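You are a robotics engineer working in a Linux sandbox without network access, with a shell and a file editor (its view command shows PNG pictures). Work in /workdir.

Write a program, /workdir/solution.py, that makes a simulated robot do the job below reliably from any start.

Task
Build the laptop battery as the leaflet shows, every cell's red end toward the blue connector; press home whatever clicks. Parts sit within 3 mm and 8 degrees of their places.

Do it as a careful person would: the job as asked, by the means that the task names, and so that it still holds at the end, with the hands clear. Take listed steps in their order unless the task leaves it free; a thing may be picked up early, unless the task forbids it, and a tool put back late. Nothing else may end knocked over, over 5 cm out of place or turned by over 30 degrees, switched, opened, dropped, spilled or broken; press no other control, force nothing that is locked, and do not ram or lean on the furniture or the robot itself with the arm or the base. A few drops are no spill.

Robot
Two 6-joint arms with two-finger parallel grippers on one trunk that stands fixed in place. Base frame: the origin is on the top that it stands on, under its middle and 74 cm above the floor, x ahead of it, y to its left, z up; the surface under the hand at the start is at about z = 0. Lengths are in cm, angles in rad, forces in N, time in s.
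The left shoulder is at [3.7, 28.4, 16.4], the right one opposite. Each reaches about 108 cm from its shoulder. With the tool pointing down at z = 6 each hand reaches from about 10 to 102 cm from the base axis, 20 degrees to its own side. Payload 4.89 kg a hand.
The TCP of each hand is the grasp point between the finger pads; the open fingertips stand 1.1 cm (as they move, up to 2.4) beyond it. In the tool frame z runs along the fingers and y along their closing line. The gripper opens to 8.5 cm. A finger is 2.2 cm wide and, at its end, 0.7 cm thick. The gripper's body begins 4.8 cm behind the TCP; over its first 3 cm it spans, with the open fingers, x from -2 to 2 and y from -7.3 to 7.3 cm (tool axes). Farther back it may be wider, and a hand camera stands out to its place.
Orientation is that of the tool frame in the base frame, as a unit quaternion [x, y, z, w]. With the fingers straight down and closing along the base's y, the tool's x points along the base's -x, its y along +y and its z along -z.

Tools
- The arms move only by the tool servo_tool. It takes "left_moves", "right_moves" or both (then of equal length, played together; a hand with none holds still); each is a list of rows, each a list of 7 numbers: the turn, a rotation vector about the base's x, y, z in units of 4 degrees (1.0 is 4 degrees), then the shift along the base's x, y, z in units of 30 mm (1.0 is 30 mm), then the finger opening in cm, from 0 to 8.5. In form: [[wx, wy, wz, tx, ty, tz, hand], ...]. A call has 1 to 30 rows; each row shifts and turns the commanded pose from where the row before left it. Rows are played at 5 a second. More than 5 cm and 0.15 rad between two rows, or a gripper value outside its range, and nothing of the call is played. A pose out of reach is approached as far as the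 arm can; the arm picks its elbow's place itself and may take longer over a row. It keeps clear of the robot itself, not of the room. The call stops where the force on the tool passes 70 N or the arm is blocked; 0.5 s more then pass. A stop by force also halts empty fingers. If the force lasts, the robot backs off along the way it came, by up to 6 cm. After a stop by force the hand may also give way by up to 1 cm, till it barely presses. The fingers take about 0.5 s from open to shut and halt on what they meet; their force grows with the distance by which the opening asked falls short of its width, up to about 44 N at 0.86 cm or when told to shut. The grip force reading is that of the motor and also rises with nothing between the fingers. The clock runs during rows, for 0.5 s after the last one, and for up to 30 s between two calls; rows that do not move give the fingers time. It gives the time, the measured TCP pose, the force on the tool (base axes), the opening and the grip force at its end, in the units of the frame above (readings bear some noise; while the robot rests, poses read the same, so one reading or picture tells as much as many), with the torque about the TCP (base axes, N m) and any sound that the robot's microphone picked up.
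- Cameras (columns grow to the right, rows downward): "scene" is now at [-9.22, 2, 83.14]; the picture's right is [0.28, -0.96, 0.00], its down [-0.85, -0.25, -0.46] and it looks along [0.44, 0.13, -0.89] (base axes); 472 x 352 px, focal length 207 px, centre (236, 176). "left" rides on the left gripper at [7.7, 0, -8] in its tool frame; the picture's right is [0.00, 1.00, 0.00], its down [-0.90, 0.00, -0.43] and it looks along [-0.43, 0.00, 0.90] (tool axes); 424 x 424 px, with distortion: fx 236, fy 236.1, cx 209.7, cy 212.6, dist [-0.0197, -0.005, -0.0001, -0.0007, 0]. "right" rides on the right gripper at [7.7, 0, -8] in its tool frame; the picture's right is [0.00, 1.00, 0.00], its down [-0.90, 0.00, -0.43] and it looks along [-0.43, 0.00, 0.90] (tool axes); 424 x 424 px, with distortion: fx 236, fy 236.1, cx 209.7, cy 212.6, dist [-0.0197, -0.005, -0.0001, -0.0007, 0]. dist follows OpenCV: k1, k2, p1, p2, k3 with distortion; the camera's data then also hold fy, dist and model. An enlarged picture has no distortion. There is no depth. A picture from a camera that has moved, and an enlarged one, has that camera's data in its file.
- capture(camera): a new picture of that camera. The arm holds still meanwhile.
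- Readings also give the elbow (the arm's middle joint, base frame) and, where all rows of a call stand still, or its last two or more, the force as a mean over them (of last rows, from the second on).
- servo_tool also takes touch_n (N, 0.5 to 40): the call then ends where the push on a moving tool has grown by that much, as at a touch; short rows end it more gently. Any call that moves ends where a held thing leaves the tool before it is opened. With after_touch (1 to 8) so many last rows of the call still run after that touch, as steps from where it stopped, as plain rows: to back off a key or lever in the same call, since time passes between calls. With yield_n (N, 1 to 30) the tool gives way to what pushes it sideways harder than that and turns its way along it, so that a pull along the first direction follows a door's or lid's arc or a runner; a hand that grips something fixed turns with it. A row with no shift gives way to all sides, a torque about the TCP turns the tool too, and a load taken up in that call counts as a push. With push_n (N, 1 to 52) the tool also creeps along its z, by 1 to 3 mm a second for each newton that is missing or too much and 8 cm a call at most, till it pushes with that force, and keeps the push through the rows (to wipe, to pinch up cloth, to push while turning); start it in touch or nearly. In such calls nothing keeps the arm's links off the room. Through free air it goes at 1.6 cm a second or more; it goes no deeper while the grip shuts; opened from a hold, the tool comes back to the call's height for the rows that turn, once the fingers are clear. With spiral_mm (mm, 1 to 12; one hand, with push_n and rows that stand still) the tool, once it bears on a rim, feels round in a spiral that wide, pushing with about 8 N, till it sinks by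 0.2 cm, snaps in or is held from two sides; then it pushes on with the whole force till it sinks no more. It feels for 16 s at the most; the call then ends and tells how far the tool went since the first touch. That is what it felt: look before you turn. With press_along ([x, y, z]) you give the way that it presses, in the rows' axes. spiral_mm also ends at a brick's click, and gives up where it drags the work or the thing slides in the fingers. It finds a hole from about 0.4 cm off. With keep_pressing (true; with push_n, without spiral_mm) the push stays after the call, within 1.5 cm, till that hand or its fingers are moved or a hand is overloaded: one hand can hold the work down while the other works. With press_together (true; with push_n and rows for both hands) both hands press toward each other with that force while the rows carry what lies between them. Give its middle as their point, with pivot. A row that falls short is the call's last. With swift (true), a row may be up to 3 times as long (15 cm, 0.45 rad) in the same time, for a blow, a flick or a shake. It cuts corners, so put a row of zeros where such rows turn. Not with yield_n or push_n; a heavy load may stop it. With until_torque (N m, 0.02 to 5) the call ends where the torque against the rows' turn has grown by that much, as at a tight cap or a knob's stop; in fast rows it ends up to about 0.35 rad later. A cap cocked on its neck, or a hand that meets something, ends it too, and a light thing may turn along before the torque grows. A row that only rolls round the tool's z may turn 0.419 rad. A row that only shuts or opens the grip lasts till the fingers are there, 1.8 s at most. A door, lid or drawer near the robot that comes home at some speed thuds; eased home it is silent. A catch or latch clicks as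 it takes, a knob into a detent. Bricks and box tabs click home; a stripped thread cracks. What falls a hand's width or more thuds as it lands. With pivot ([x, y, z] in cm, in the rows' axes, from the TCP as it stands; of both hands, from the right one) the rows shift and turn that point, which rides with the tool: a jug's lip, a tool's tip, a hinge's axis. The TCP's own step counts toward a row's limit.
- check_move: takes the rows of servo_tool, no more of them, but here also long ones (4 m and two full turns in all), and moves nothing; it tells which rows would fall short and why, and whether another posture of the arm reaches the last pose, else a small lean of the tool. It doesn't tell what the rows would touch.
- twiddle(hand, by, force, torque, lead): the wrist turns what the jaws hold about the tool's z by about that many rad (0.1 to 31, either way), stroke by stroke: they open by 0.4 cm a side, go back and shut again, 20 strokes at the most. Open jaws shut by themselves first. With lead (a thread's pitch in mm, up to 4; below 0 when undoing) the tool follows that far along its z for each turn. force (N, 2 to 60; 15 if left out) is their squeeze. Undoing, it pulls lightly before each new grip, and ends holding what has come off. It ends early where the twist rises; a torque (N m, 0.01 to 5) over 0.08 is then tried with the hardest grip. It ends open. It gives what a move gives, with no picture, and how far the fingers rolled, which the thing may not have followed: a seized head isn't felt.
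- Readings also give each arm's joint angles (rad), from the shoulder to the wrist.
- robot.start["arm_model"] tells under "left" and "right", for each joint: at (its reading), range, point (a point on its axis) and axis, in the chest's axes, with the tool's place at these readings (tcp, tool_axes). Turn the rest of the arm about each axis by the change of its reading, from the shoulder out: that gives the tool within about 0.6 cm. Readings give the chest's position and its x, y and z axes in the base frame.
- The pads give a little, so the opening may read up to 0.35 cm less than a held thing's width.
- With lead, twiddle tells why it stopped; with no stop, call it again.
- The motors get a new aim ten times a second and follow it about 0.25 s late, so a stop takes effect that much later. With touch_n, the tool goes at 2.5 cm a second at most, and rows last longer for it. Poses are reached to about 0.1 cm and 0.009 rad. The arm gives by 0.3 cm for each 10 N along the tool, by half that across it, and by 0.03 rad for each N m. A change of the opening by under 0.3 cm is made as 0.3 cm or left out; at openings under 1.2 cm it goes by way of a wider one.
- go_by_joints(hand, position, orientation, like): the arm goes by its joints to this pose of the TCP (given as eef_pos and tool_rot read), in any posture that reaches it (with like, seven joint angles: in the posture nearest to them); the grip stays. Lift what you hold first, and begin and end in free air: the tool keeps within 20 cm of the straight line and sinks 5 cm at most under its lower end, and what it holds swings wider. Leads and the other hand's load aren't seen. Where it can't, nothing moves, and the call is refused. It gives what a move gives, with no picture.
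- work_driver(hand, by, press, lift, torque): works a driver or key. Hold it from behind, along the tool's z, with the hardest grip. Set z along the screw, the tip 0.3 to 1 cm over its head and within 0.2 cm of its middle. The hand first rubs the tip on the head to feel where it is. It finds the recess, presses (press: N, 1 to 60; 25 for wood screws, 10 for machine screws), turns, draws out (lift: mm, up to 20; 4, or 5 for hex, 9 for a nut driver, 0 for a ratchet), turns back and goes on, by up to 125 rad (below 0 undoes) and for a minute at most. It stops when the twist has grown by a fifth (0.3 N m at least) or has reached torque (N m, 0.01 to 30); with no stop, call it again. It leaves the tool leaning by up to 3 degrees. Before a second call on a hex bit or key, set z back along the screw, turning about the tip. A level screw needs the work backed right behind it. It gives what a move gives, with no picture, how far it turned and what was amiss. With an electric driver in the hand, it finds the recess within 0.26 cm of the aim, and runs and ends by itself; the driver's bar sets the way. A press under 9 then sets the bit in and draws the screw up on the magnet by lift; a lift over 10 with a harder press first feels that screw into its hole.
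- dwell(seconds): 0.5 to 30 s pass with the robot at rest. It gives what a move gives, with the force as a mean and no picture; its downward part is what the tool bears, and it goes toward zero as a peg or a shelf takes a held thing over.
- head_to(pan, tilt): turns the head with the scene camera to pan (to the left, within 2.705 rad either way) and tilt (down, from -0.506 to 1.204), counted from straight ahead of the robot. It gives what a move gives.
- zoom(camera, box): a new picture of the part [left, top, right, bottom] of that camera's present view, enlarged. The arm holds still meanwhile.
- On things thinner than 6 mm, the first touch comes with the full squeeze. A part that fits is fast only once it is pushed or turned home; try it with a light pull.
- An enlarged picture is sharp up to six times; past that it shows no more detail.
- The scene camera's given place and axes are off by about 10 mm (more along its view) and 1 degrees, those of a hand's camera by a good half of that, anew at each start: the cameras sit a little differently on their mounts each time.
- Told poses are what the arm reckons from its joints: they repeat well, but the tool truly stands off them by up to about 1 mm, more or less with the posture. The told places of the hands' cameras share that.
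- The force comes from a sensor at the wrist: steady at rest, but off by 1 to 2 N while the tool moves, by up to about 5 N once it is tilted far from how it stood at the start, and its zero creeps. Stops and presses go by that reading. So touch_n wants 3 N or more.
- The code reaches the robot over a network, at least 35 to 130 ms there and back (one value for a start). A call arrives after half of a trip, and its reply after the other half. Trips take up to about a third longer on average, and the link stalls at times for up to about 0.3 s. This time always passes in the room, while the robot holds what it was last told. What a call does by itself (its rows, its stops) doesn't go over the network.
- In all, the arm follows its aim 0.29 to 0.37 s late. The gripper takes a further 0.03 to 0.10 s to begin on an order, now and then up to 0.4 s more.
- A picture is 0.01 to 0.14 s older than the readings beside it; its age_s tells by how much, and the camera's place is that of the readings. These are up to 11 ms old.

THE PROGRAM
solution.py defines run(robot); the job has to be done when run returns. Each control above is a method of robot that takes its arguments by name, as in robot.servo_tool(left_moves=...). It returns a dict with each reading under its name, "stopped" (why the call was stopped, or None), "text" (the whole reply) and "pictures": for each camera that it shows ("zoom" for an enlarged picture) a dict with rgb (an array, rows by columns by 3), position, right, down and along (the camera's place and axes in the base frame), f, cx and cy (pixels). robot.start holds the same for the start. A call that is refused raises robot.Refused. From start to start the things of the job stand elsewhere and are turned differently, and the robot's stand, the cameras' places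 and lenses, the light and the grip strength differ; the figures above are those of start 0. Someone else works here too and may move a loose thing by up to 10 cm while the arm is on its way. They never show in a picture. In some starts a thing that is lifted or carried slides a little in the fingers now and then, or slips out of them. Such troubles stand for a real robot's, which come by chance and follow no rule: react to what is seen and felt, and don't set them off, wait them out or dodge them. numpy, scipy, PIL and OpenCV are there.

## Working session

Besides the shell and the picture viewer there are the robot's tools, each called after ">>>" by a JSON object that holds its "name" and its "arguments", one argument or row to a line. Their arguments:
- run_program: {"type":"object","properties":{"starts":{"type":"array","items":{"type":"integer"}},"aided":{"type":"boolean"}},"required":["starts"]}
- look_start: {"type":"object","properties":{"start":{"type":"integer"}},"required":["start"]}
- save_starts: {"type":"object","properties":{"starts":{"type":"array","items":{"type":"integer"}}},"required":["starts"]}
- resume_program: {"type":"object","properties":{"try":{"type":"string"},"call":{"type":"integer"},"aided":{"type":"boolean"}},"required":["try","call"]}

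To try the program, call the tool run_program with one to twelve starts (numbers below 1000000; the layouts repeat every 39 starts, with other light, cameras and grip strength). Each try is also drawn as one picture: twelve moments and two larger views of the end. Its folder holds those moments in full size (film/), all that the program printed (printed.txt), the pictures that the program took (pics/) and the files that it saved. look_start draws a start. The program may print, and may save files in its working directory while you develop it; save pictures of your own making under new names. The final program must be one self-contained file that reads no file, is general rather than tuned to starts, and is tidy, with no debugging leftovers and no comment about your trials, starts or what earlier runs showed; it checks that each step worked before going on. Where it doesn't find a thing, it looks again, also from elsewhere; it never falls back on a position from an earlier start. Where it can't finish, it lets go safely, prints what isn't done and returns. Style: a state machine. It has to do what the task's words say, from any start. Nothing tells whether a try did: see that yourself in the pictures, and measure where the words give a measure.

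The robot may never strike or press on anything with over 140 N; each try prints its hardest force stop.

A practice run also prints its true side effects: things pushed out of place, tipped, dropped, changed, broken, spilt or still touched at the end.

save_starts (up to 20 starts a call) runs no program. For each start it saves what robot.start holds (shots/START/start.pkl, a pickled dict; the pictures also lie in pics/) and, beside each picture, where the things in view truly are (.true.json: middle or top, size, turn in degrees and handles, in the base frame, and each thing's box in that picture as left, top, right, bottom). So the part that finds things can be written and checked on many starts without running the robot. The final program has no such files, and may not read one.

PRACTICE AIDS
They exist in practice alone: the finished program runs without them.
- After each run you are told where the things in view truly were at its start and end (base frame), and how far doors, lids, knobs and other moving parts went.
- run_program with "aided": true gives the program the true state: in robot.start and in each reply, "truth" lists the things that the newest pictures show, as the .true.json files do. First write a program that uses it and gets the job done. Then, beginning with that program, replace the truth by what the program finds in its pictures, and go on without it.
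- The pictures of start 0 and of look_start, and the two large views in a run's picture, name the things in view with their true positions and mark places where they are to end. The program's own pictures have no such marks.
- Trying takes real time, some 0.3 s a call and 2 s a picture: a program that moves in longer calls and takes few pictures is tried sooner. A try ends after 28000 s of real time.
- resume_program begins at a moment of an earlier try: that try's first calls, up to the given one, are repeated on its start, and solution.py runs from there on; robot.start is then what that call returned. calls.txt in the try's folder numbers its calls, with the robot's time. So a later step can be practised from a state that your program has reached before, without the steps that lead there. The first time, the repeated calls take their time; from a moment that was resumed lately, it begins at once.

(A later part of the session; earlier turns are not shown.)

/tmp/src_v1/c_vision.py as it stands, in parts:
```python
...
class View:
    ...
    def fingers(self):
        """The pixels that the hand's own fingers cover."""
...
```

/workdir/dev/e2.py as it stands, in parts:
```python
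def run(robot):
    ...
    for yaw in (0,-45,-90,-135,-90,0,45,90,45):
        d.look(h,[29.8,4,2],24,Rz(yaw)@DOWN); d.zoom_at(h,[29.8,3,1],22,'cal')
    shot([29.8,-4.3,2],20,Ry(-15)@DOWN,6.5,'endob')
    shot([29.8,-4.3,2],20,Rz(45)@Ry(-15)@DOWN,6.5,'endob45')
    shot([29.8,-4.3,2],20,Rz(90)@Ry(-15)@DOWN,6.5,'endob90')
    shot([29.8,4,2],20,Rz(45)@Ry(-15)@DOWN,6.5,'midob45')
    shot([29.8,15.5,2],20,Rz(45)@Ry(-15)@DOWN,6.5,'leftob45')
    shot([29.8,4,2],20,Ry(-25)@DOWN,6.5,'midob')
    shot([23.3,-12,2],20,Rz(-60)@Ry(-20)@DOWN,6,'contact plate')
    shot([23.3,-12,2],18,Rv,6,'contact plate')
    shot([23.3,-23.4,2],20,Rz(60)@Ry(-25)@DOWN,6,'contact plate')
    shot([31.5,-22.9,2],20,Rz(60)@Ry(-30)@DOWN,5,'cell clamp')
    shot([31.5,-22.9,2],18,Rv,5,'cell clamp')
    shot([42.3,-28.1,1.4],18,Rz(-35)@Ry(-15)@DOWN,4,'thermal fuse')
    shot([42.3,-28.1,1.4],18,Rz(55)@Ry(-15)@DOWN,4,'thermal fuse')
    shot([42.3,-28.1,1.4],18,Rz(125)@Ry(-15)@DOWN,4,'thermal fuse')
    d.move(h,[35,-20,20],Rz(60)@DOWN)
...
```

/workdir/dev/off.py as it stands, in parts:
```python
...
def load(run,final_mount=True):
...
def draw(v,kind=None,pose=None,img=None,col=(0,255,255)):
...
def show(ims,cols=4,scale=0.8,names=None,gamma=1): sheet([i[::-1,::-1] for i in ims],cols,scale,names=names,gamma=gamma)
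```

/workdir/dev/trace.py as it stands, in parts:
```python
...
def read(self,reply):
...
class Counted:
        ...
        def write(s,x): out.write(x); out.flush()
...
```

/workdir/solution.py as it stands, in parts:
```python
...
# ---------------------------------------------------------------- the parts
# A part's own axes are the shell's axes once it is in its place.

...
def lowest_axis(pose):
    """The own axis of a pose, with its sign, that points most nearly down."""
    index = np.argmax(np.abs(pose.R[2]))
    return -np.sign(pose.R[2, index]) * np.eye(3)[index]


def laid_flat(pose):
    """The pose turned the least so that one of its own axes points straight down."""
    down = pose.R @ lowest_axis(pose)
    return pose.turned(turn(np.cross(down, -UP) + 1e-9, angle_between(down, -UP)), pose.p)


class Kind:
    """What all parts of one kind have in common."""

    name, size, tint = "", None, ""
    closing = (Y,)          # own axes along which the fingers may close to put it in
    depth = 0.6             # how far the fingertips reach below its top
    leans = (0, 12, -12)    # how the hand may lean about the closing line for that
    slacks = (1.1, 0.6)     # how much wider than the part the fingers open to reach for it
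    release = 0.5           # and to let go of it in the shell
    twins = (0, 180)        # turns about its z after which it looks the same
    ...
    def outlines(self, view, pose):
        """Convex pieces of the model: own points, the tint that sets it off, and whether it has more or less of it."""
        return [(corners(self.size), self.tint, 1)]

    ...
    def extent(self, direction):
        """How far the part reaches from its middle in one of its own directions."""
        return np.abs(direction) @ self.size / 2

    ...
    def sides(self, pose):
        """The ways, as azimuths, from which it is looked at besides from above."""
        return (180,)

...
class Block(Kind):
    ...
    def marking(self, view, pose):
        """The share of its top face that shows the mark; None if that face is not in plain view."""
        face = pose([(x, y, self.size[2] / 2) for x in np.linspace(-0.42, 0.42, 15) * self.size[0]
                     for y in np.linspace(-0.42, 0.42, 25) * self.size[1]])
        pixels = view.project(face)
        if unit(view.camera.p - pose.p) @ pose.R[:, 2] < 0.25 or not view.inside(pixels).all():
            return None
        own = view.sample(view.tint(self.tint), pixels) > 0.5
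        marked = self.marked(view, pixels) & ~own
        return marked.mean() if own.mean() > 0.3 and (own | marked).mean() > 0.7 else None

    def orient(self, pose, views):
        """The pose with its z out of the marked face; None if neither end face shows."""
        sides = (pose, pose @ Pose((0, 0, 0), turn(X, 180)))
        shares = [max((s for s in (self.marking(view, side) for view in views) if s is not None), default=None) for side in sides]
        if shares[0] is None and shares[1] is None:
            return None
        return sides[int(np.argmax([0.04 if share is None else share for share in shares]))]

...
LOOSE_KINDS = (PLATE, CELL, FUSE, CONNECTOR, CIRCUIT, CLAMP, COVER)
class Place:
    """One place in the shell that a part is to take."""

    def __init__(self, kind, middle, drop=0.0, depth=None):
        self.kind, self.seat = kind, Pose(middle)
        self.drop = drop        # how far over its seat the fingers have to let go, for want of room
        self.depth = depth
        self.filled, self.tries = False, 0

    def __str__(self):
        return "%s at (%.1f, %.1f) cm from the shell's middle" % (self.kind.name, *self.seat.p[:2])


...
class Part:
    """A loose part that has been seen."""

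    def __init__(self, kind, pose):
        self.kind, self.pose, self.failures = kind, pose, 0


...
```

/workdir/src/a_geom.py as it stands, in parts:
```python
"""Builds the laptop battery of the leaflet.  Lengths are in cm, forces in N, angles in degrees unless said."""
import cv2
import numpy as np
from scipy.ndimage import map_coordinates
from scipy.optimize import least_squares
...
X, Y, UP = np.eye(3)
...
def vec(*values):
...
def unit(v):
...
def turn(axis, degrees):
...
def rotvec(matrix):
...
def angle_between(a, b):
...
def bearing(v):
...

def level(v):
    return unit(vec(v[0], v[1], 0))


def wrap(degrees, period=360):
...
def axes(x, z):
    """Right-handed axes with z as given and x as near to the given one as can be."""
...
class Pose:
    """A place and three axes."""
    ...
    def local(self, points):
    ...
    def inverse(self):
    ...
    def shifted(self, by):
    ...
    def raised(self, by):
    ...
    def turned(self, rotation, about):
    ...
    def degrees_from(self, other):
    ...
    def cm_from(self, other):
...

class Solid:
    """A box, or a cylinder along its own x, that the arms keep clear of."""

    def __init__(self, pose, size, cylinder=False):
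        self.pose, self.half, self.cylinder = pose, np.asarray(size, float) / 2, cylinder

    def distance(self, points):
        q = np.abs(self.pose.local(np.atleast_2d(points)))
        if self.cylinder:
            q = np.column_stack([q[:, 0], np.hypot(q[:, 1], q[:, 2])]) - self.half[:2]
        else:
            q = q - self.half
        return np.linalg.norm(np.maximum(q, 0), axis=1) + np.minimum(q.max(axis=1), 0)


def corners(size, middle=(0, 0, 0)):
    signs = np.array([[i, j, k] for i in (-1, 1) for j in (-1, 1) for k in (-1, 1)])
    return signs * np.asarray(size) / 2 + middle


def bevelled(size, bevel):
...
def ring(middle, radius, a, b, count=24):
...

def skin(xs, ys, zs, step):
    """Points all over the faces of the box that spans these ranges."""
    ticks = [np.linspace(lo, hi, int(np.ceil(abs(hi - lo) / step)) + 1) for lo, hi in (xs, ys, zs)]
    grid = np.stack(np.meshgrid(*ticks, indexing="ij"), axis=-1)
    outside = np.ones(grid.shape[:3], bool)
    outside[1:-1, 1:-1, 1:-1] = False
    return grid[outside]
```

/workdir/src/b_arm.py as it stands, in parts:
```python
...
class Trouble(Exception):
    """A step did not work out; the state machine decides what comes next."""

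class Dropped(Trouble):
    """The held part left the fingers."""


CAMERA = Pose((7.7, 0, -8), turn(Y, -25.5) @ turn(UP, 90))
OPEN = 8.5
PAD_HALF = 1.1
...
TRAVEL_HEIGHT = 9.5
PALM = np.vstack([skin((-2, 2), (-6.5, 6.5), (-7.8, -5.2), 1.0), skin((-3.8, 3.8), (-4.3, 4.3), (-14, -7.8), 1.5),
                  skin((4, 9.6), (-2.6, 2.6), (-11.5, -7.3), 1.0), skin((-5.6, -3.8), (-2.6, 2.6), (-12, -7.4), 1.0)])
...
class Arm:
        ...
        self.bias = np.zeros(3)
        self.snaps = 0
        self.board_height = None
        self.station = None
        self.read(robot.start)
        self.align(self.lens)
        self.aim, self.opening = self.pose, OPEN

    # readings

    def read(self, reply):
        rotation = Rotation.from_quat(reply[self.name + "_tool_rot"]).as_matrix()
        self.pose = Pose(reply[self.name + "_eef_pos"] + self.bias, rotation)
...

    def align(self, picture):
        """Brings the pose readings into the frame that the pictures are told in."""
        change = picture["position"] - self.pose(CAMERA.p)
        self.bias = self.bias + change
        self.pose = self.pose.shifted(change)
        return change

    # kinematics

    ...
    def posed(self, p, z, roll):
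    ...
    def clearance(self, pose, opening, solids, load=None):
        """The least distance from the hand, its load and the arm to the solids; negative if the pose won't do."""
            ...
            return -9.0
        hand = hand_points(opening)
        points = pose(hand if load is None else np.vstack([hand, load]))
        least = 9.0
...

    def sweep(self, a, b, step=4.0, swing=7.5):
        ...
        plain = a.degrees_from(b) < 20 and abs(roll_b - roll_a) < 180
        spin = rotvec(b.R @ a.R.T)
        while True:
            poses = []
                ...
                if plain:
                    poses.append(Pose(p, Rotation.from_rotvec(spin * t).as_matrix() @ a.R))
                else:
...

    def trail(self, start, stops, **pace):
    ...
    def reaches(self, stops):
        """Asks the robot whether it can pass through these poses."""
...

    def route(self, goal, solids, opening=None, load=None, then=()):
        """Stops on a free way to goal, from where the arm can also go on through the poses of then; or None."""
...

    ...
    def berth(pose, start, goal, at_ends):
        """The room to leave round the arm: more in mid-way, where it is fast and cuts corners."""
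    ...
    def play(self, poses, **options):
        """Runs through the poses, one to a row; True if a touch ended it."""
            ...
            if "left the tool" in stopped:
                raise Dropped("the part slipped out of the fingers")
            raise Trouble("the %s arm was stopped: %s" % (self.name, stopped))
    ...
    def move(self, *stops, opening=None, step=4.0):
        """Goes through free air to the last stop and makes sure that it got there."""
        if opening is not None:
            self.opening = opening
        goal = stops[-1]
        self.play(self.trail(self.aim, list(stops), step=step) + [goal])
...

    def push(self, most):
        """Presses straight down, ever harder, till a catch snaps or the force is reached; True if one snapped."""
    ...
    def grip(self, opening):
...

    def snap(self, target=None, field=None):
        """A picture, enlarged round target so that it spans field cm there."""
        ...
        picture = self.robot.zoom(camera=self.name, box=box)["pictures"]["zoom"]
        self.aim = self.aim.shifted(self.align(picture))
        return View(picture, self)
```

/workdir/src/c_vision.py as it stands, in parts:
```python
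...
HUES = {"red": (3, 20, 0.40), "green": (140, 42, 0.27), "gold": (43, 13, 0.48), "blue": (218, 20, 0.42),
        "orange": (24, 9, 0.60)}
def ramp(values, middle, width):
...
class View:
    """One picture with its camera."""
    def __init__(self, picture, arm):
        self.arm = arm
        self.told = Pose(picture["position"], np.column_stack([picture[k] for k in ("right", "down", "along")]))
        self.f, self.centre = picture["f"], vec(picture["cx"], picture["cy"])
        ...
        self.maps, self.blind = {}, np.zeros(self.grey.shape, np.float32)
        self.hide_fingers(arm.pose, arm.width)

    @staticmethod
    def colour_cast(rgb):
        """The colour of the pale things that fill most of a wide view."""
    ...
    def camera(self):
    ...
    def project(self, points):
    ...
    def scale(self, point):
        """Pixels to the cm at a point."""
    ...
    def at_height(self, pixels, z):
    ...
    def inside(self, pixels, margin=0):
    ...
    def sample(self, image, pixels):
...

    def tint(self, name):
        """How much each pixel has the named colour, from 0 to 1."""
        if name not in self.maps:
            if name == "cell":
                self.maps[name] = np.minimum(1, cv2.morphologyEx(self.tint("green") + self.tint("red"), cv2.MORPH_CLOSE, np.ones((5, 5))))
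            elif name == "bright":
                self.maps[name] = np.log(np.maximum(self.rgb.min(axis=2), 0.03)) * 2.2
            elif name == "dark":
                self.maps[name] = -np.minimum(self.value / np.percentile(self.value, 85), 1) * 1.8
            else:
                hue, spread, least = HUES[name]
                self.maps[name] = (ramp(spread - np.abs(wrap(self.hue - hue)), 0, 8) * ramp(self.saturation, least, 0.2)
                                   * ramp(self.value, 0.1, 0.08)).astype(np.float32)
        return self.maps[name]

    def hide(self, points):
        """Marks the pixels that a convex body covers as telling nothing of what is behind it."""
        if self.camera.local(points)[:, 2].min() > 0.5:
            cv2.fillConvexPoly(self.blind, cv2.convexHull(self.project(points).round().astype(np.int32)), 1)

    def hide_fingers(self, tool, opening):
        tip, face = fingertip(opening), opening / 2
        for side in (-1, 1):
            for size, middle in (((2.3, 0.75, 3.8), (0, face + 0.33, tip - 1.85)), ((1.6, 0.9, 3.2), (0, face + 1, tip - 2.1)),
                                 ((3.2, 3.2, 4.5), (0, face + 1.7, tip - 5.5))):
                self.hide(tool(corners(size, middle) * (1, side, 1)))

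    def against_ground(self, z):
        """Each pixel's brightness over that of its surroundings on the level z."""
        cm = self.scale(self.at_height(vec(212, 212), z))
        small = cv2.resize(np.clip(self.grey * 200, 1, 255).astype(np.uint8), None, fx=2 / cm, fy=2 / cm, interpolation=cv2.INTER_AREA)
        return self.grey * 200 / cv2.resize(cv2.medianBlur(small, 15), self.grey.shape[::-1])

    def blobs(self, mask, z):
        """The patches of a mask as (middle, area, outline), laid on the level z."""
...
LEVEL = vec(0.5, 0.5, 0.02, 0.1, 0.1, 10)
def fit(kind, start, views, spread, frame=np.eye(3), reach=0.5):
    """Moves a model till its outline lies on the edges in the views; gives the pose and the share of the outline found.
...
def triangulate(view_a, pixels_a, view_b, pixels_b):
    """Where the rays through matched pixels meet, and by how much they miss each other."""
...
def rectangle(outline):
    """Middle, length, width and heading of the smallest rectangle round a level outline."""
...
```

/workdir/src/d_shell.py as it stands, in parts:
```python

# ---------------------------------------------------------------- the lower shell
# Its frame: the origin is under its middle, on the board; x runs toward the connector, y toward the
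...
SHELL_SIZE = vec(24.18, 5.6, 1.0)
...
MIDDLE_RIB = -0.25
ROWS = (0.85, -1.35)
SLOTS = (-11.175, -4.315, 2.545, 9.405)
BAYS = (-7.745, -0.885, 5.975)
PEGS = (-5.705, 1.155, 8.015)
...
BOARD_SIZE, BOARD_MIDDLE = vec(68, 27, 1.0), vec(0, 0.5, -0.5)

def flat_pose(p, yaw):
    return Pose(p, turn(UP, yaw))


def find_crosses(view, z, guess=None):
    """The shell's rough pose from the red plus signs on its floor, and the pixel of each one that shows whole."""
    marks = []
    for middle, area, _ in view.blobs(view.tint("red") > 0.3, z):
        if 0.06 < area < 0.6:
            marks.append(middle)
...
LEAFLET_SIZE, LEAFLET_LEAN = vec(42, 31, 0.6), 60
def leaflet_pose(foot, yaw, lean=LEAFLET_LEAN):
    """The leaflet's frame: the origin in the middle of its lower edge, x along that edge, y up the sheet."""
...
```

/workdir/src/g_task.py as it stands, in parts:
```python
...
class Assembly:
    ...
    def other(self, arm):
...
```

View /tmp/m.png

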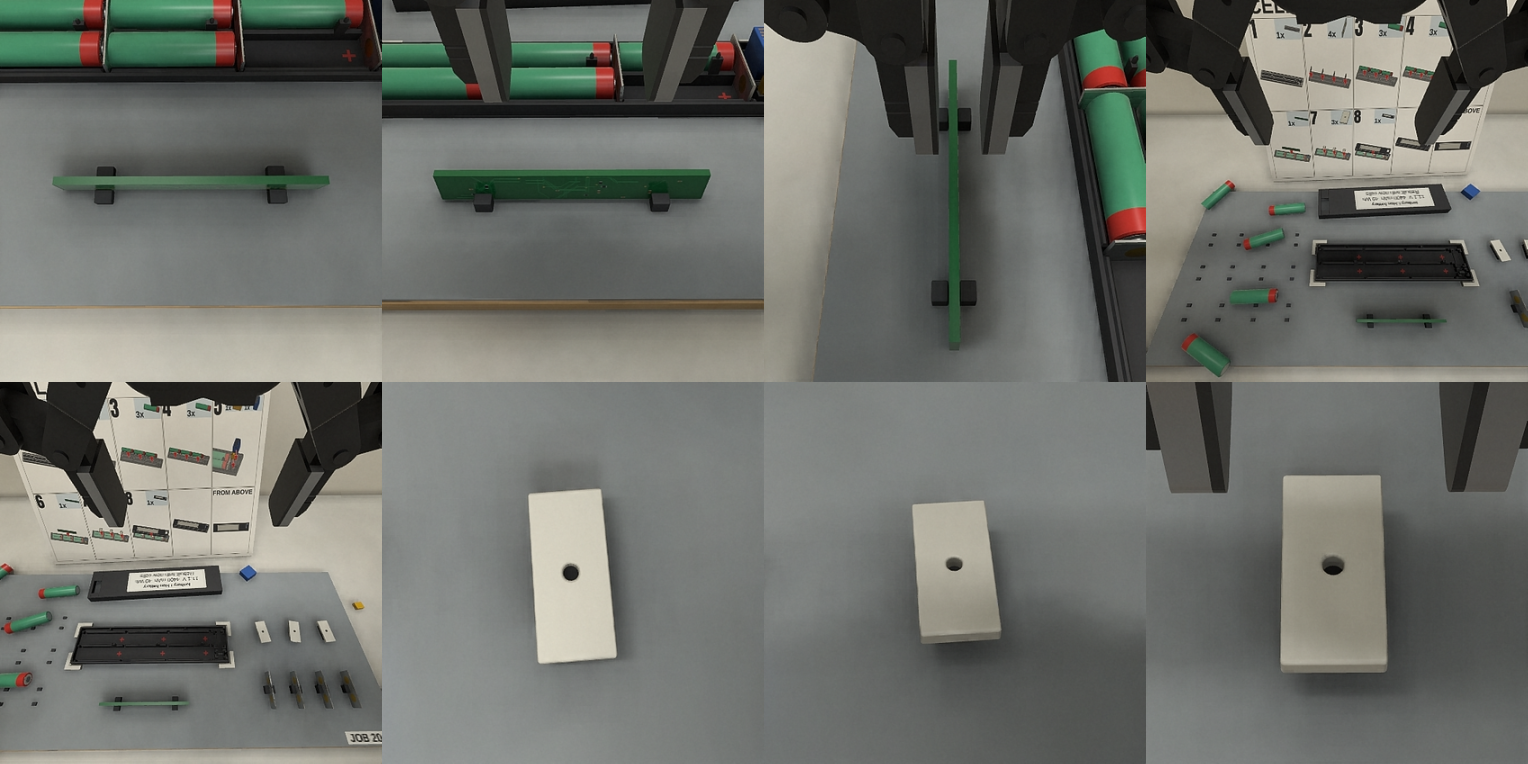

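```bash
cd /workdir && grep -h JUDGE runs/018_start*/trace.txt | grep -v "plate" | awk '{$1="";print}' | sort | cut -c1-110 | head -60; cat > /tmp/a.py <<'E'
exec(open('/workdir/dev/off.py').read())
ims=[]
for run,idx in (('018_start0',(143,146)),('018_start5',(180,183)),('018_start17',None)):
    D,arms,V=load(run)
    if idx is None: idx=[f for f in D['fits'] if f['kind']=='protection board' and f['state']=='check'][0]['views']
    for i in idx:
        v=V[i]; ims.append(draw(v))
        g=v.tint('green')
        m=g*ramp(150.5-v.hue,0,5)
        ims.append(cv2.cvtColor((m*255).astype(np.uint8),cv2.COLOR_GRAY2BGR))
show(ims,4,0.8)
E
python3 /tmp/a.py
```

```text
 cell clamp sup 0.77 off [-0.04 0.01 0.07] deg 2.0 standing 0.00 home True
 cell clamp sup 0.79 off [-0.06 0.02 0.04] deg 2.0 standing 0.03 home True
 cell clamp sup 0.84 off [ 0.04 -0.02 0.12] deg 1.0 standing 0.03 home True
 cell clamp sup 0.84 off [-0.05 0. 0.18] deg 0.3 standing 0.05 home True
 cell clamp sup 0.87 off [-0.29 0.02 0.06] deg 1.1 standing 0.03 home True
 cell clamp sup 0.90 off [-0.05 0.02 0.05] deg 1.1 standing 0.08 home True
 cell clamp sup 0.91 off [-0.04 -0. 0.16] deg 2.1 standing 0.00 home True
 cell clamp sup 0.94 off [-0.04 -0.01 0.11] deg 1.1 standing 0.00 home True
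 cell clamp sup 0.95 off [-0.08 0.01 0.05] deg 0.7 standing 0.00 home True
 cell clamp sup 0.96 off [-0.05 0.01 0.04] deg 0.9 standing 0.02 home True
 cell sup 0.44 off [ 0.04 -0.04 0.11] deg 1.5 standing 0.00 home False
 cell sup 0.48 off [ 0.14 -0. 0.04] deg 0.7 standing 0.00 home False
 cell sup 0.48 off [0.13 0.01 0.06] deg 0.9 standing 0.00 home False
 cell sup 0.49 off [ 0.18 -0.03 0.08] deg 0.8 standing 0.00 home False
 cell sup 0.50 off [0.13 0.04 0.06] deg 0.4 standing 0.00 home False
 cell sup 0.51 off [ 0.22 -0.03 0.08] deg 1.2 standing 0.00 home False
 cell sup 0.52 off [-0.04 -0.1 0.16] deg 1.8 standing 0.00 home False
 cell sup 0.53 off [0.02 0.02 0.2 ] deg 0.1 standing 0.00 home False
 cell sup 0.54 off [-0.01 0.03 0.19] deg 1.0 standing 0.00 home False
 cell sup 0.54 off [-0.07 -0. 0.11] deg 1.3 standing 0.00 home False
 cell sup 0.54 off [0.11 0. 0.28] deg 1.6 standing 0.00 home False
 cell sup 0.55 off [-0.07 -0.08 0.12] deg 1.7 standing 0.00 home False
 cell sup 0.55 off [-0.09 0.05 0.12] deg 1.7 standing 0.00 home False
 cell sup 0.56 off [0.02 0.06 0.1 ] deg 1.7 standing 0.00 home False
 cell sup 0.56 off [0.09 0.04 0.16] deg 1.0 standing 0.00 home False
 cell sup 0.57 off [ 0.07 -0. 0.3 ] deg 1.6 standing 0.00 home False
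 cell sup 0.57 off [-0.08 0.03 0.13] deg 0.4 standing 0.00 home False
 cell sup 0.58 off [0.21 0.02 0.26] deg 1.6 standing 0.00 home False
 cell sup 0.59 off [-0.15 0.05 0.08] deg 1.6 standing 0.00 home False
 cell sup 0.61 off [0.06 0.04 0.24] deg 1.1 standing 0.00 home False
 cell sup 0.61 off [0.07 0.05 0.3 ] deg 0.7 standing 0.00 home False
 connector sup 0.61 off [0.21 0. 0.11] deg 1.2 standing 0.05 home True
 connector sup 0.69 off [0.01 0.1 0.08] deg 0.7 standing 0.05 home True
 connector sup 0.72 off [0.17 0.01 0.11] deg 1.4 standing 0.08 home True
 connector sup 0.78 off [-0.03 -0.02 0.18] deg 1.0 standing 0.12 home True
 protection board sup 0.69 off [-0.06 0.11 0.06] deg 2.6 standing 0.00 home False
 protection board sup 0.70 off [-0.42 0.16 0.03] deg 3.3 standing 0.05 home False
 protection board sup 0.78 off [-0.02 0.12 0.06] deg 1.4 standing 0.00 home False
 thermal fuse sup 0.85 off [ 0.19 -0.01 0.11] deg 1.0 standing 0.00 home True
 thermal fuse sup 0.91 off [0.02 0.01 0.06] deg 0.5 standing 0.00 home True
 thermal fuse sup 0.94 off [0.23 0. 0.15] deg 0.4 standing 0.00 home True
 thermal fuse sup 0.95 off [ 0.03 -0. 0.11] deg 0.9 standing 0.07 home True
 upper shell sup 0.27 off [-0.13 -0.26 -0.08] deg 1.3 standing 0.00 home False
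 upper shell sup 0.61 off [-0.55 -0.04 0.07] deg 0.6 standing 0.03 home True
 upper shell sup 0.61 off [0.14 0.1 0.11] deg 0.5 standing 0.40 home False
 upper shell sup 0.72 off [0.26 0.13 0.12] deg 0.9 standing 0.45 home False
```

View /tmp/m.png

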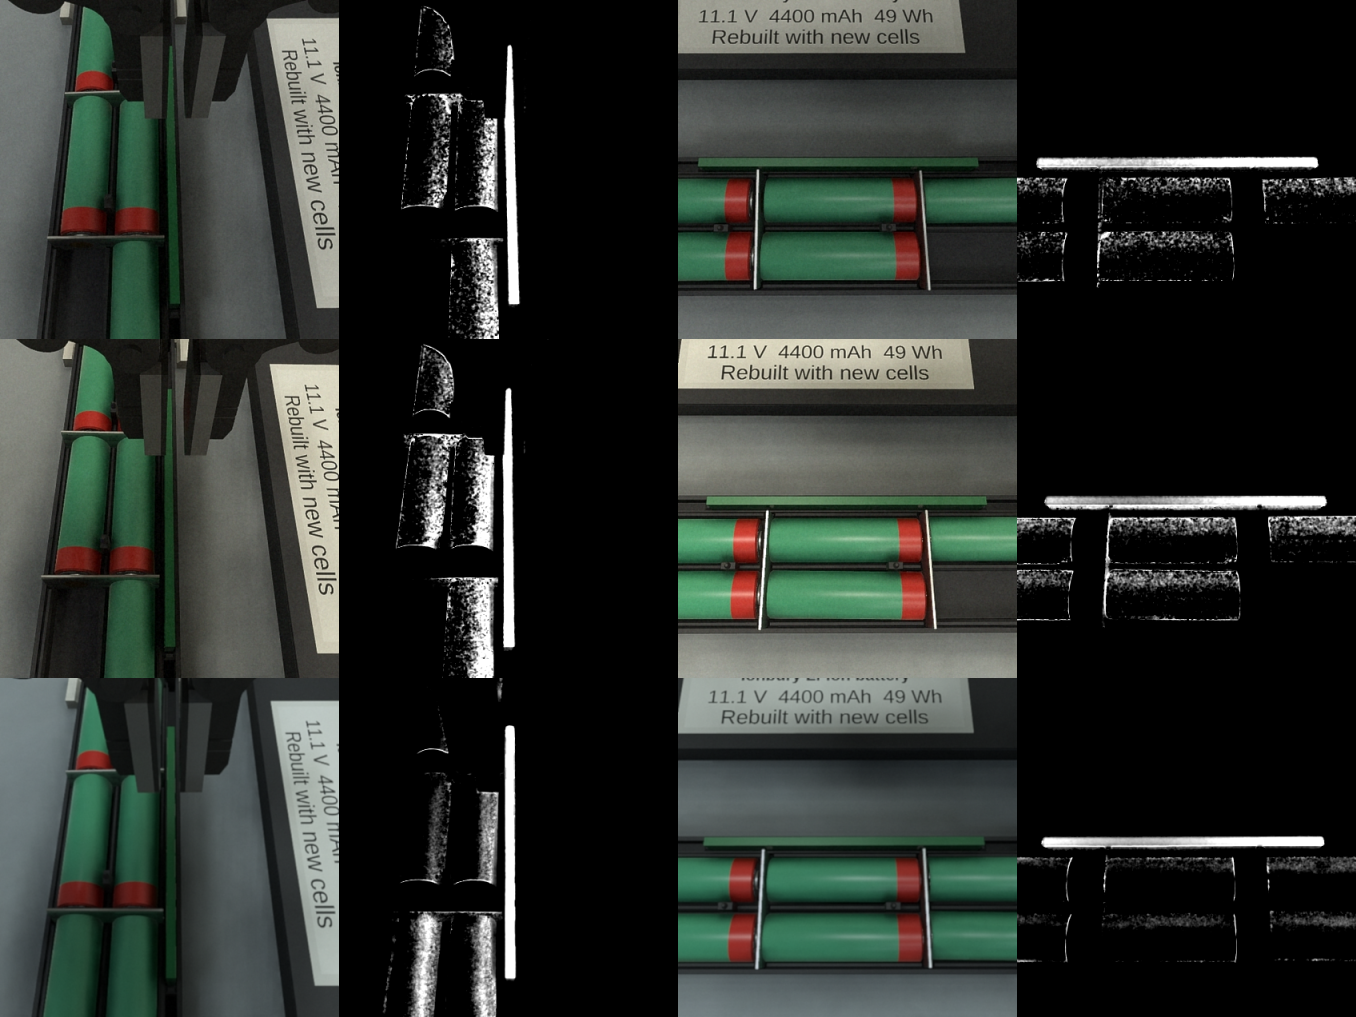

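```bash
cd /workdir && cp -r src /tmp/src_v2 && python3 - <<'E'
import re
def sub(path, old, new, count=1):
    s=open(path).read(); assert s.count(old)>=1, (path, old[:60]); assert count!=1 or s.count(old)==1, (path, old[:60], s.count(old))
    open(path,'w').write(s.replace(old,new))
A='src/a_geom.py'
sub(A,'import cv2\nimport numpy as np\n','from functools import lru_cache\nfrom itertools import product\n\nimport cv2\nimport numpy as np\n')
sub(A,'''        return np.linalg.norm(np.maximum(q, 0), axis=1) + np.minimum(q.max(axis=1), 0)
''','''        return np.linalg.norm(np.maximum(q, 0), axis=1) + np.minimum(q.max(axis=1), 0)

    def corners(self, margin=0.0):
        return self.pose(corners(2 * (self.half + margin)))
''')
sub(A,'''    signs = np.array([[i, j, k] for i in (-1, 1) for j in (-1, 1) for k in (-1, 1)])
    return signs * np.asarray(size) / 2 + middle''','''    return np.array(list(product((-0.5, 0.5), repeat=3))) * size + middle''')
sub(A,'''def level(v):
    return unit(vec(v[0], v[1], 0))
''','''def square_to(v, normal):
    """The unit vector nearest to v that is square to a unit normal."""
    return unit(v - (v @ normal) * normal)
''')
sub(A,'''def skin(xs, ys, zs, step):
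    """Points all over the faces of the box that spans these ranges."""
    ticks = [np.linspace(lo, hi, int(np.ceil(abs(hi - lo) / step)) + 1) for lo, hi in (xs, ys, zs)]''',
'''def skin(ranges, step):
    """Points all over the faces of the box that spans these ranges."""
    ticks = [np.linspace(lo, hi, int(np.ceil(abs(hi - lo) / step)) + 1) for lo, hi in ranges]''')
sub(A,'''class Solid:''','''def flat_pose(p, yaw):
    return Pose(p, turn(UP, yaw))


def spin(axis, degrees):
    return Pose((0, 0, 0), turn(axis, degrees))


class Solid:''')
sub('src/d_shell.py','''def flat_pose(p, yaw):
    return Pose(p, turn(UP, yaw))


''','')

C='src/c_vision.py'
sub(C,'self.told = Pose(picture["position"], np','self.told = Pose(picture["position"] + arm.offset, np')
sub(C,'''        self.hide_fingers(arm.pose, arm.width)
''','''        self.hide(hand_solids(arm.pose, arm.width)[:FINGER_BOXES], 0.04)
''')
s=open(C).read()
a=s.index('    def tint(self, name):'); b=s.index('    def blobs(self, mask, z):')
s=s[:a]+'''    def tint(self, name):
        """How much each pixel has the named colour or shade."""
        if name not in self.maps:
            self.maps[name] = self.make_tint(name).astype(np.float32)
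        return self.maps[name]

    def make_tint(self, name):
        if name == "cell":
            return np.minimum(1, cv2.morphologyEx(self.tint("green") + self.tint("red"), cv2.MORPH_CLOSE, np.ones((5, 5))))
        if name == "circuit":
            hue = cv2.cvtColor(cv2.GaussianBlur(self.rgb, (0, 0), 1.2), cv2.COLOR_RGB2HSV)[..., 0]
            return self.tint("green") * (1 - 0.7 * ramp(hue, 153, 14))
        if name == "bright":
            return np.log(np.maximum(self.rgb.min(axis=2), 0.03)) * 2.2
        if name == "dark":
            return -np.minimum(self.value / np.percentile(self.value, 85), 1) * 1.8
        if name == "pale":
            shrink = 2 / self.scale(self.at_height(vec(212, 212), 1))
            small = cv2.resize(np.clip(self.grey * 200, 1, 255).astype(np.uint8), None, None, shrink, shrink, cv2.INTER_AREA)
            return self.grey * 200 / cv2.resize(cv2.medianBlur(small, 15), self.grey.shape[::-1]) * (self.saturation < 0.25)
        hue, spread, least = HUES[name]
        return ramp(spread - np.abs(wrap(self.hue - hue)), 0, 8) * ramp(self.saturation, least, 0.2) * ramp(self.value, 0.1, 0.08)

    def mask(self, tint, level, operation=cv2.MORPH_OPEN, pixels=3):
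        return cv2.morphologyEx((self.tint(tint) > level).astype(np.uint8), operation, np.ones((pixels, pixels))) > 0

    def hide(self, solids, margin):
        """Marks the pixels that the solids cover as telling nothing of what is behind them."""
        for solid in solids:
            points = solid.corners(margin)
            if self.camera.local(points)[:, 2].min() > 0.5:
                cv2.fillConvexPoly(self.blind, cv2.convexHull(self.project(points).round().astype(np.int32)), 1)

'''+s[b:]
open(C,'w').write(s)

B='src/b_arm.py'
s=open(B).read()
a=s.index('PALM = np.vstack'); b=s.index('    # readings')
s=s[:a]+'''PALM = (((-2, 2), (-6.5, 6.5), (-7.8, -5.2)), ((-3.8, 3.8), (-4.3, 4.3), (-14, -7.8)),
        ((4, 9.6), (-2.6, 2.6), (-11.5, -7.3)), ((-5.6, -3.8), (-2.6, 2.6), (-12, -7.4)))
FINGER_BOXES = 8


def fingertip(opening):
    """How far the fingertips stand beyond the TCP."""
    return np.sqrt(32.66 - (opening / 2 - 0.53) ** 2) - 3.32


def hand_boxes(opening):
    """The fingers and then the rest of the hand as boxes, each given by its ranges along the tool's axes."""
    tip, face = fingertip(opening), opening / 2
    finger = np.array([((-PAD_HALF, PAD_HALF), (face, face + 0.68), (tip - 3.7, tip)),
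                       ((-0.75, 0.75), (face + 0.68, face + 1.35), (tip - 3.2, tip - 0.6)),
                       ((-1.4, 1.4), (face + 0.3, face + 2.2), (tip - 4.8, tip - 3.2)),
                       ((-1.7, 1.7), (face + 0.3, face + 3.2), (tip - 7, tip - 4.8))])
    return np.vstack([finger, finger * [[1], [-1], [1]], PALM])


def hand_solids(tool, opening):
    return [Solid(tool @ Pose(box.mean(axis=1)), np.ptp(box, axis=1)) for box in hand_boxes(opening)]


@lru_cache(maxsize=None)
def hand_points(opening):
    return np.vstack([skin(box, np.clip(np.ptp(box, axis=1).min() / 2, 0.35, 1.2)) for box in hand_boxes(opening)])


class Arm:
    """One arm with its gripper and its camera."""

    def __init__(self, robot, name):
        self.robot, self.name = robot, name
        self.side = 1 if name == "left" else -1
        self.base = np.add(robot.start["chest position"], robot.start["arm_model"][name]["point"][0])
        self.lens = robot.start["pictures"][name]
        self.mount, self.white, self.calibrated = Pose((0, 0, 0)), None, False
        self.offset = np.zeros(3)   # from this arm's pictures to the frame that both arms share
        self.bias = np.zeros(3)     # from its pose readings to that frame
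        self.snaps = 0
        self.station = None         # the name of the place where it waits
        self.grip = None            # how it holds a part
        self.read(robot.start)
        self.aim, self.opening = self.pose, OPEN
        self.align(self.lens)

    @property
    def load(self):
        """Points of the held part, in the tool's frame."""
        return None if self.grip is None else self.grip.held(self.grip.kind.points)

    @property
    def part_pose(self):
        return self.pose @ self.grip.held

'''+s[b:]
a=s.index('    def align(self, picture):'); b=s.index('    # kinematics')
s=s[:a]+'''    def align(self, picture):
        """Brings the pose readings into line with the place that a picture tells for the camera."""
        change = picture["position"] + self.offset - self.pose(CAMERA.p)
        self.bias, self.pose, self.aim = self.bias + change, self.pose.shifted(change), self.aim.shifted(change)

'''+s[b:]
s=s.replace("hand = hand_points(opening)\n        points","hand = hand_points(round(opening, 1))\n        points")
s=s.replace("        spin = rotvec(b.R @ a.R.T)\n","        rotation = rotvec(b.R @ a.R.T)\n").replace("from_rotvec(spin * t)","from_rotvec(rotation * t)")
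a=s.index('    def route(self'); b=s.index('    @staticmethod\n    def berth')
s=s[:a]+'''    def route(self, goal, solids, opening=OPEN, then=(), ways=()):
        """Stops on a free way to goal, from where the arm can also go on through the poses of then; or None.

        The given ways are tried before the arm's own.
        """
        start, load = self.aim, self.load
        opening = opening if self.grip is None else self.grip.width
        margin = min(1.0, *(self.clearance(end, opening, solids, load) for end in (start, goal))) - 0.05
        height = max(TRAVEL_HEIGHT, min(start.p[2], goal.p[2]))
        risen, over = (pose.raised(max(0, height - pose.p[2])) for pose in (start, goal))
        middle = self.posed(vec(31, (start.p[1] + goal.p[1]) / 2, max(height, 18)), -UP, (self.roll(start) + self.roll(goal)) / 2)
        backed = [pose.shifted(vec(min(0, 36 - pose.p[0]), 0, 3)) for pose in (risen, over)]
        refusals = 0
        for stops in (*ways, [goal], [risen, over, goal], [risen, middle, over, goal], [risen, *backed, over, goal],
                      [risen, middle, goal], [middle, goal]):
            stops = [b for a, b in zip([start] + stops, stops) if a.cm_from(b) > 0.01 or a.degrees_from(b) > 0.1] or [goal]
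            poses = self.trail(start, stops, step=2.0, swing=10)
            room = (self.clearance(p, opening, solids, load) - self.berth(p, start, goal, margin) for p in poses)
            if refusals < 2 + len(ways) and all(r >= 0 for r in room):
                if self.reaches(stops + list(then)):
                    return stops
                refusals += 1
        return None

'''+s[b:]
s=s.replace('''        if opening is not None:
            self.opening = opening
''','''        if opening is not None and self.grip is None:
            self.opening = opening
''')
a=s.index('    def push(self, most):'); b=s.index('    def snap(self')
s=s[:a]+'''    def push(self, most, lowest):
        """Presses straight down, ever harder, till a catch snaps, the force is reached or the TCP is as low as told."""
        snaps = self.snaps
        for _ in range(12):
            if self.snaps > snaps or self.force[2] > most - 2 or self.pose.p[2] < lowest:
                return
            self.play([self.aim.raised(-min(0.25, 0.03 * (most - self.force[2])))])

    def set_fingers(self, opening):
        self.opening = min(OPEN, opening)
        self.play([self.aim] * 2)

    def has(self, grip):
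        """Whether the fingers stand as far apart as they should in that grip."""
        return max(0.06, grip.width - 0.38) < self.width < grip.width + 0.35

'''+s[b:]
s=s.replace("        self.aim = self.aim.shifted(self.align(picture))\n","        self.align(picture)\n")
s=s.replace('''class Dropped(Trouble):
    """The held part left the fingers."""


''','').replace('raise Dropped("the part slipped','raise Trouble("the part slipped')
open(B,'w').write(s)
E
cat > src/e_parts.py <<'E'


# ---------------------------------------------------------------- the parts
# A part's own axes are the shell's axes once it is in its place.

class Grip:
    """A way to hold a part, and what that is for: to "fit" it, to "move", to "roll" it over or to "pass" it on."""

    def __init__(self, kind, part_pose, purpose, cost, pad_end, approach, closing, landing=None):
        self.kind, self.part_pose, self.purpose, self.cost = kind, part_pose, purpose, cost
        self.width = 2 * kind.extent(closing)
        hand = Pose(pad_end - fingertip(self.width) * approach, np.column_stack([np.cross(closing, approach), closing, approach]))
        self.held = hand.inverse()                                      # the part's pose in the tool's frame
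        self.landing = -part_pose.R[2] if landing is None else landing  # its own way that is down when it is put aside
        self.flush = pad_end @ approach > kind.boundary(approach)       # whether the fingertips reach past its underside
        self.grounded = False                                           # and have to be felt down onto what bears it
        self.opening = self.stops = None

    def tool_at(self, part_pose):
        return part_pose @ self.held.inverse()

    @property
    def tool(self):
        return self.tool_at(self.part_pose)


def lowest_axis(pose):
    """The own axis of a pose, with its sign, that points most nearly down."""
    index = np.argmax(np.abs(pose.R[2]))
    return -np.sign(pose.R[2, index]) * np.eye(3)[index]


def laid_flat(pose):
    """The pose turned the least so that one of its own axes points straight down."""
    down = pose.R @ lowest_axis(pose)
    return pose.turned(turn(np.cross(down, -UP) + 1e-9, angle_between(down, -UP)), pose.p)


def top_up(pose):
    """Of the poses of a part whose top and bottom are alike, the one with its z the higher."""
    return pose if pose.R[2, 2] >= 0 else pose @ spin(X, 180)


def toward_robot(direction):
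    return bearing(-direction if direction[0] > 0 else direction)


class Kind:
    """What all parts of one kind have in common."""

    name, size, tint = "", None, ""
    closing = Y                 # the own axis along which the fingers close to put it in
    depth = 0.6                 # how far the fingertips then reach below its top
    leans, shifts = (0,), (0,)  # how the hand may lean about the closing line for that, and stand off its middle
    slacks = (1.1, 0.6)         # how much wider than the part the fingers open to reach for it
    release = 0.5               # and to let go of it in the shell
    twins = (0, 180)            # turns about its z after which it looks the same
    entry = 1.3                 # height over its seat at which it can first meet something
    caught = 0.28               # if it stops higher than this over its seat, it has missed its place
    gentle = 4                  # the force with which it is felt in
    steps = vec(0.12, 0.12, 2)  # the steps along, across and round in which its place is felt for
    snaps = False               # whether it has to be pressed home
    press_points = (0,)         # where along its x the fingertips press or feel its top
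    field, leeway = 8.0, 180    # the span of a close picture, and how far a side view may swing
    free = vec(0.6, 0.6, 0.5, 6, 6, 10)

    def __init__(self):
        self.points = skin(np.outer(self.size, (-0.5, 0.5)), 0.8)

    # shape

    def solid(self, pose):
        return Solid(pose, self.size)

    def extent(self, direction):
        """How far the part reaches from its middle in one of its own directions."""
        return np.abs(direction) @ self.size / 2

    def boundary(self, direction):
        """How far it is from its middle to its surface in one of its own directions."""
        return np.min(self.size / 2 / np.maximum(np.abs(direction), 1e-6))

    def turned_by(self, pose, seat):
        return pose.degrees_from(seat)

    # seeing it

    def outlines(self, view, pose):
        """Convex pieces of the model: own points, the tint that sets it off, and whether it has more or less of it."""
        return [(corners(self.size), self.tint, 1)]

    def spot(self, view, bench):
        """Rough poses of the parts of this kind that a picture shows."""
        return []

    def measure(self, pose, views, reach=0.6):
        return fit(self, pose, views, self.free, reach=reach)

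    def sides(self, pose):
        """The ways, as azimuths, from which it is looked at besides from above."""
        return (180,)

    def candidates(self, pose, views, bench):
        """Poses near the given one that may be the part's, each with how well the views bear it out."""
        starts = [pose] + [spotted for spotted in self.spot(views[0], bench) if 0.3 < spotted.cm_from(pose) < 5]
        return [self.measure(start.raised(rise), views, 0.9) for start in starts
                for rise in ((0, 1, -1) if bench.over_shell(start.p, 2) else (0,))]

    def named(self, pose, views):
        """Of the poses that have the same outline, the one that the part is to be known by."""
        return pose

    def recognise(self, part, views, bench):
        """The part's pose, and how well the views bear that out."""
        fits = [bench.lay(self, views, *result) for result in self.candidates(part.pose, views, bench)]
        fits = [(pose, support) for pose, support in fits if not bench.accounted_for(self, pose, but=part)]
        pose, support = max(fits, key=lambda result: result[1] + 0.1 * (laid_flat(result[0]).degrees_from(result[0]) < 1),
                            default=(part.pose, 0.0))
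        return self.named(pose, views), support

    # holding it

    def holds(self, pose, purpose, cost, closing, down, reach, leans=(0,), shifts=(0,)):
        """Grips that close along one own direction and come along another, till the fingertips are reach past the middle."""
        for sign, lean, shift in product((1, -1), leans, shifts):
            pad_end = down * (reach - PAD_HALF * abs(np.sin(np.radians(lean)))) + shift * np.cross(closing, down)
            yield Grip(self, pose, purpose, cost + abs(lean) / 12 + abs(shift), pad_end, turn(closing, lean) @ down, sign * closing)

    def fitting_grips(self, pose, place):
        reach = (place.depth or self.depth) - self.size[2] / 2
        return self.holds(pose, "fit", 0, self.closing, -UP, reach, self.leans, self.shifts)

    def righting_grips(self, pose):
        """Grips for a part that does not lie as it is to go in."""
        return []

    def moving_grips(self, pose):
        for closing in np.eye(3):
            if abs(closing @ pose.R[2]) < 0.6 and 2 * self.extent(closing) < 7.5:
                down = square_to(-pose.R[2], closing)
                half = self.boundary(down)
                if half < 0.3:
                    yield from self.holds(pose, "move", 10, closing, down, half + 0.1, (0,), (0, 0.6, -0.6, 1.5, -1.5))
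                else:
                    yield from self.holds(pose, "move", 10, closing, down, min(1.1 - half, half - 0.12), (0, 15, -15, 30, -30), (0, 0.6, -0.6))

    def grips(self, pose, place):
        return [*self.fitting_grips(pose, place), *self.righting_grips(pose), *self.moving_grips(pose)]

    def passing_grips(self, pose, shifts):
        """For a slab that lies flat: grips across its top and bottom edges, from which the other hand can take it."""
        down = -pose.R[2]
        if max(abs(down[2]), abs(down[np.argmax(self.size)])) > 0.35:
            return []
        return self.holds(pose, "pass", 3, square_to(UP, down), down, self.boundary(down) + 0.1, (0,), shifts)


class Plate(Kind):
    name, size, tint = "contact plate", vec(0.12, 4.6, 1.8), "bright"
    leans, slacks, entry, caught, press_points, leeway = (0, 12, -12), (1.0, 0.6), 1.2, 0.45, (), 60
    DOMES = 1.1

    def solid(self, pose):
        return Solid(pose, (0.25, 4.6, 1.8))

    def extent(self, direction):
        return max(super().extent(direction), 0.125)

    def domes(self, side):
        return [np.vstack([ring((side * x, y, 0), r, Y, UP, 16) for x, r in ((0.06, 0.44), (0.125, 0.22))])
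                for y in (-self.DOMES, self.DOMES)]

    def outlines(self, view, pose):
        facing = unit(pose.local(view.camera.p))
        pieces = []
        if pose.R[2, 2] > 0.7 and facing[2] > 0.3:
            pieces.append((corners(self.size * (1, 1, 0), (0, 0, 0.9)), "bright", 1))
        if abs(facing[0]) > 0.22:
            pieces += [(dome, "gold", 1) for dome in self.domes(np.sign(facing[0]))] + [(corners(self.size), "bright", 0)]
        return pieces

    def dome_pairs(self, view, z, slack):
        domes = [middle for middle, area, _ in view.blobs(view.tint("gold") > 0.3, z) if 0.08 < area < 1.0]
        return [(a, b) for i, a in enumerate(domes) for b in domes[:i] if abs(np.linalg.norm(a - b) - 2 * self.DOMES) < slack]

    def spot(self, view, bench):
        for a, b in self.dome_pairs(view, bench.top + 0.8, 0.33):
            yield Pose((a + b) / 2, axes(square_to(view.camera.p - a, unit(a - b)), UP))

    def sides(self, pose):
        front = bearing(pose.R[:, 0] * np.sign(pose.R[2, 0] + 0.3) + 1e-3 * pose.R[:, 2])
        return front - 35, front + 35

    def candidates(self, pose, views, bench):
        pairs = [min(self.dome_pairs(view, pose.p[2], 0.6), key=lambda pair: np.linalg.norm(sum(pair) / 2 - pose.p), default=None)
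                 for view in views[-2:]]
        if None in pairs:
            return
        first, second = pairs
        second = second if (first[1] - first[0]) @ (second[1] - second[0]) > 0 else second[::-1]
        domes, gaps = triangulate(views[-2], views[-2].project(first), views[-1], views[-1].project(second))
        if gaps.max() > 0.3 or np.linalg.norm(domes.mean(axis=0) - pose.p) > 4:
            return
        along = unit(domes[1] - domes[0])
        for tip in range(-75, 91, 15):
            start = Pose(domes.mean(axis=0), axes(np.cross(along, UP), square_to(UP, along)) @ turn(Y, tip))
            start = start.shifted(-0.09 * np.sign(start.local(views[-1].camera.p)[0]) * start.R[:, 0])
            if start.p[2] - self.extent(start.R[2]) > bench.ground(start.p) - 0.35:
                yield fit(self, start, views, vec(0.1, 0.1, 0.1, 2, 8, 2), start.R, 0.2)

    def named(self, pose, views):
        pose = top_up(pose)
        return pose if pose.local(views[-1].camera.p)[0] > 0 else pose @ spin(UP, 180)

    def righting_grips(self, pose):
        return self.passing_grips(pose, (0, 0.4, -0.4))


class StandingPlate(Plate):
    """A plate in its slot as it shows end-on: its top and as much of its near end as stands over the rim."""

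    def outlines(self, view, pose):
        end = np.sign(pose.local(view.camera.p)[1]) * self.size[1] / 2
        return [(corners(self.size * (1, 1, 0), (0, 0, 0.9)), "bright", 1),
                (corners((self.size[0], 0, 1.0), (0, end, 0.4)), "bright", 1)]

    def measure(self, pose, views, reach=0.2):
        starts = [pose @ Pose((shift, 0, 0), turn(Y, lean)) for shift in (0, 0.18, -0.18) for lean in (0, 9, -9)]
        return max((fit(self, start, views, vec(0.2, 0.05, 0.05, 0.5, 10, 3), pose.R, reach) for start in starts),
                   key=lambda result: result[1])


class Cell(Kind):
    name, size, tint = "cell", vec(6.5, 1.8, 1.8), "cell"
    depth, leans, shifts, twins, entry, caught, field = 1.2, (0, 10, -10), (0, 0.4, -0.4), (0,), 2.1, 1.3, 10.0
    free = vec(0.8, 0.8, 0.6, 8, 8, 12)
    ROLLS = (0, 15, -15, 28, -28)

    def solid(self, pose):
        return Solid(pose, self.size, cylinder=True)

    def extent(self, direction):
        return 3.25 * abs(direction[0]) + 0.9 * np.hypot(*direction[1:])

    def turned_by(self, pose, seat):
        return angle_between(pose.R[:, 0], seat.R[:, 0])

    def outlines(self, view, pose):
        def tube(*xs):
            return np.vstack([ring((x, 0, 0), 0.89, Y, UP) for x in xs])
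        return [(tube(-3.25, 3.16), "cell", 1), (tube(2.2, 3.16), "red", 1)]

    def measure(self, pose, views, reach=0.6):
        pose, support = super().measure(pose, views, reach)
        return Pose(pose.p, axes(pose.R[:, 0], square_to(UP, pose.R[:, 0]))), support

    def spot(self, view, bench):
        body = np.array([(-x, y, 0) for x in np.linspace(1, 5.6, 10) for y in (-0.6, 0, 0.6)])
        for band, area, _ in view.blobs(view.tint("red") > 0.5, bench.top + 0.9):
            if 0.7 < area < 7:
                band = bench.settle(view, band, 0.9)
                green = np.array([view.sample(view.tint("green"), view.project(flat_pose(band, yaw)(body))).mean()
                                  for yaw in range(0, 360, 4)])
                peaks = [i for i in np.flatnonzero(green > 0.6) if np.argmax(np.roll(green, 5 - i)[:11]) == 5]
                fits = [self.measure(flat_pose(band, 4 * i) @ Pose((-2.7, 0, 0)), [view], 0.9) for i in peaks]
                pose, support = max(fits, key=lambda result: result[1], default=(None, 0.0))
                if support > 0.35:
                    yield pose

    def fitting_grips(self, pose, place):
        for roll in self.ROLLS:
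            yield from self.holds(pose @ spin(X, roll), "fit", abs(roll) / 12, Y, -UP, self.depth - 0.9, self.leans, self.shifts)

    def moving_grips(self, pose):
        for roll in self.ROLLS:
            yield from self.holds(pose @ spin(X, roll), "move", 10 + abs(roll) / 12, Y, -UP, 0.45,
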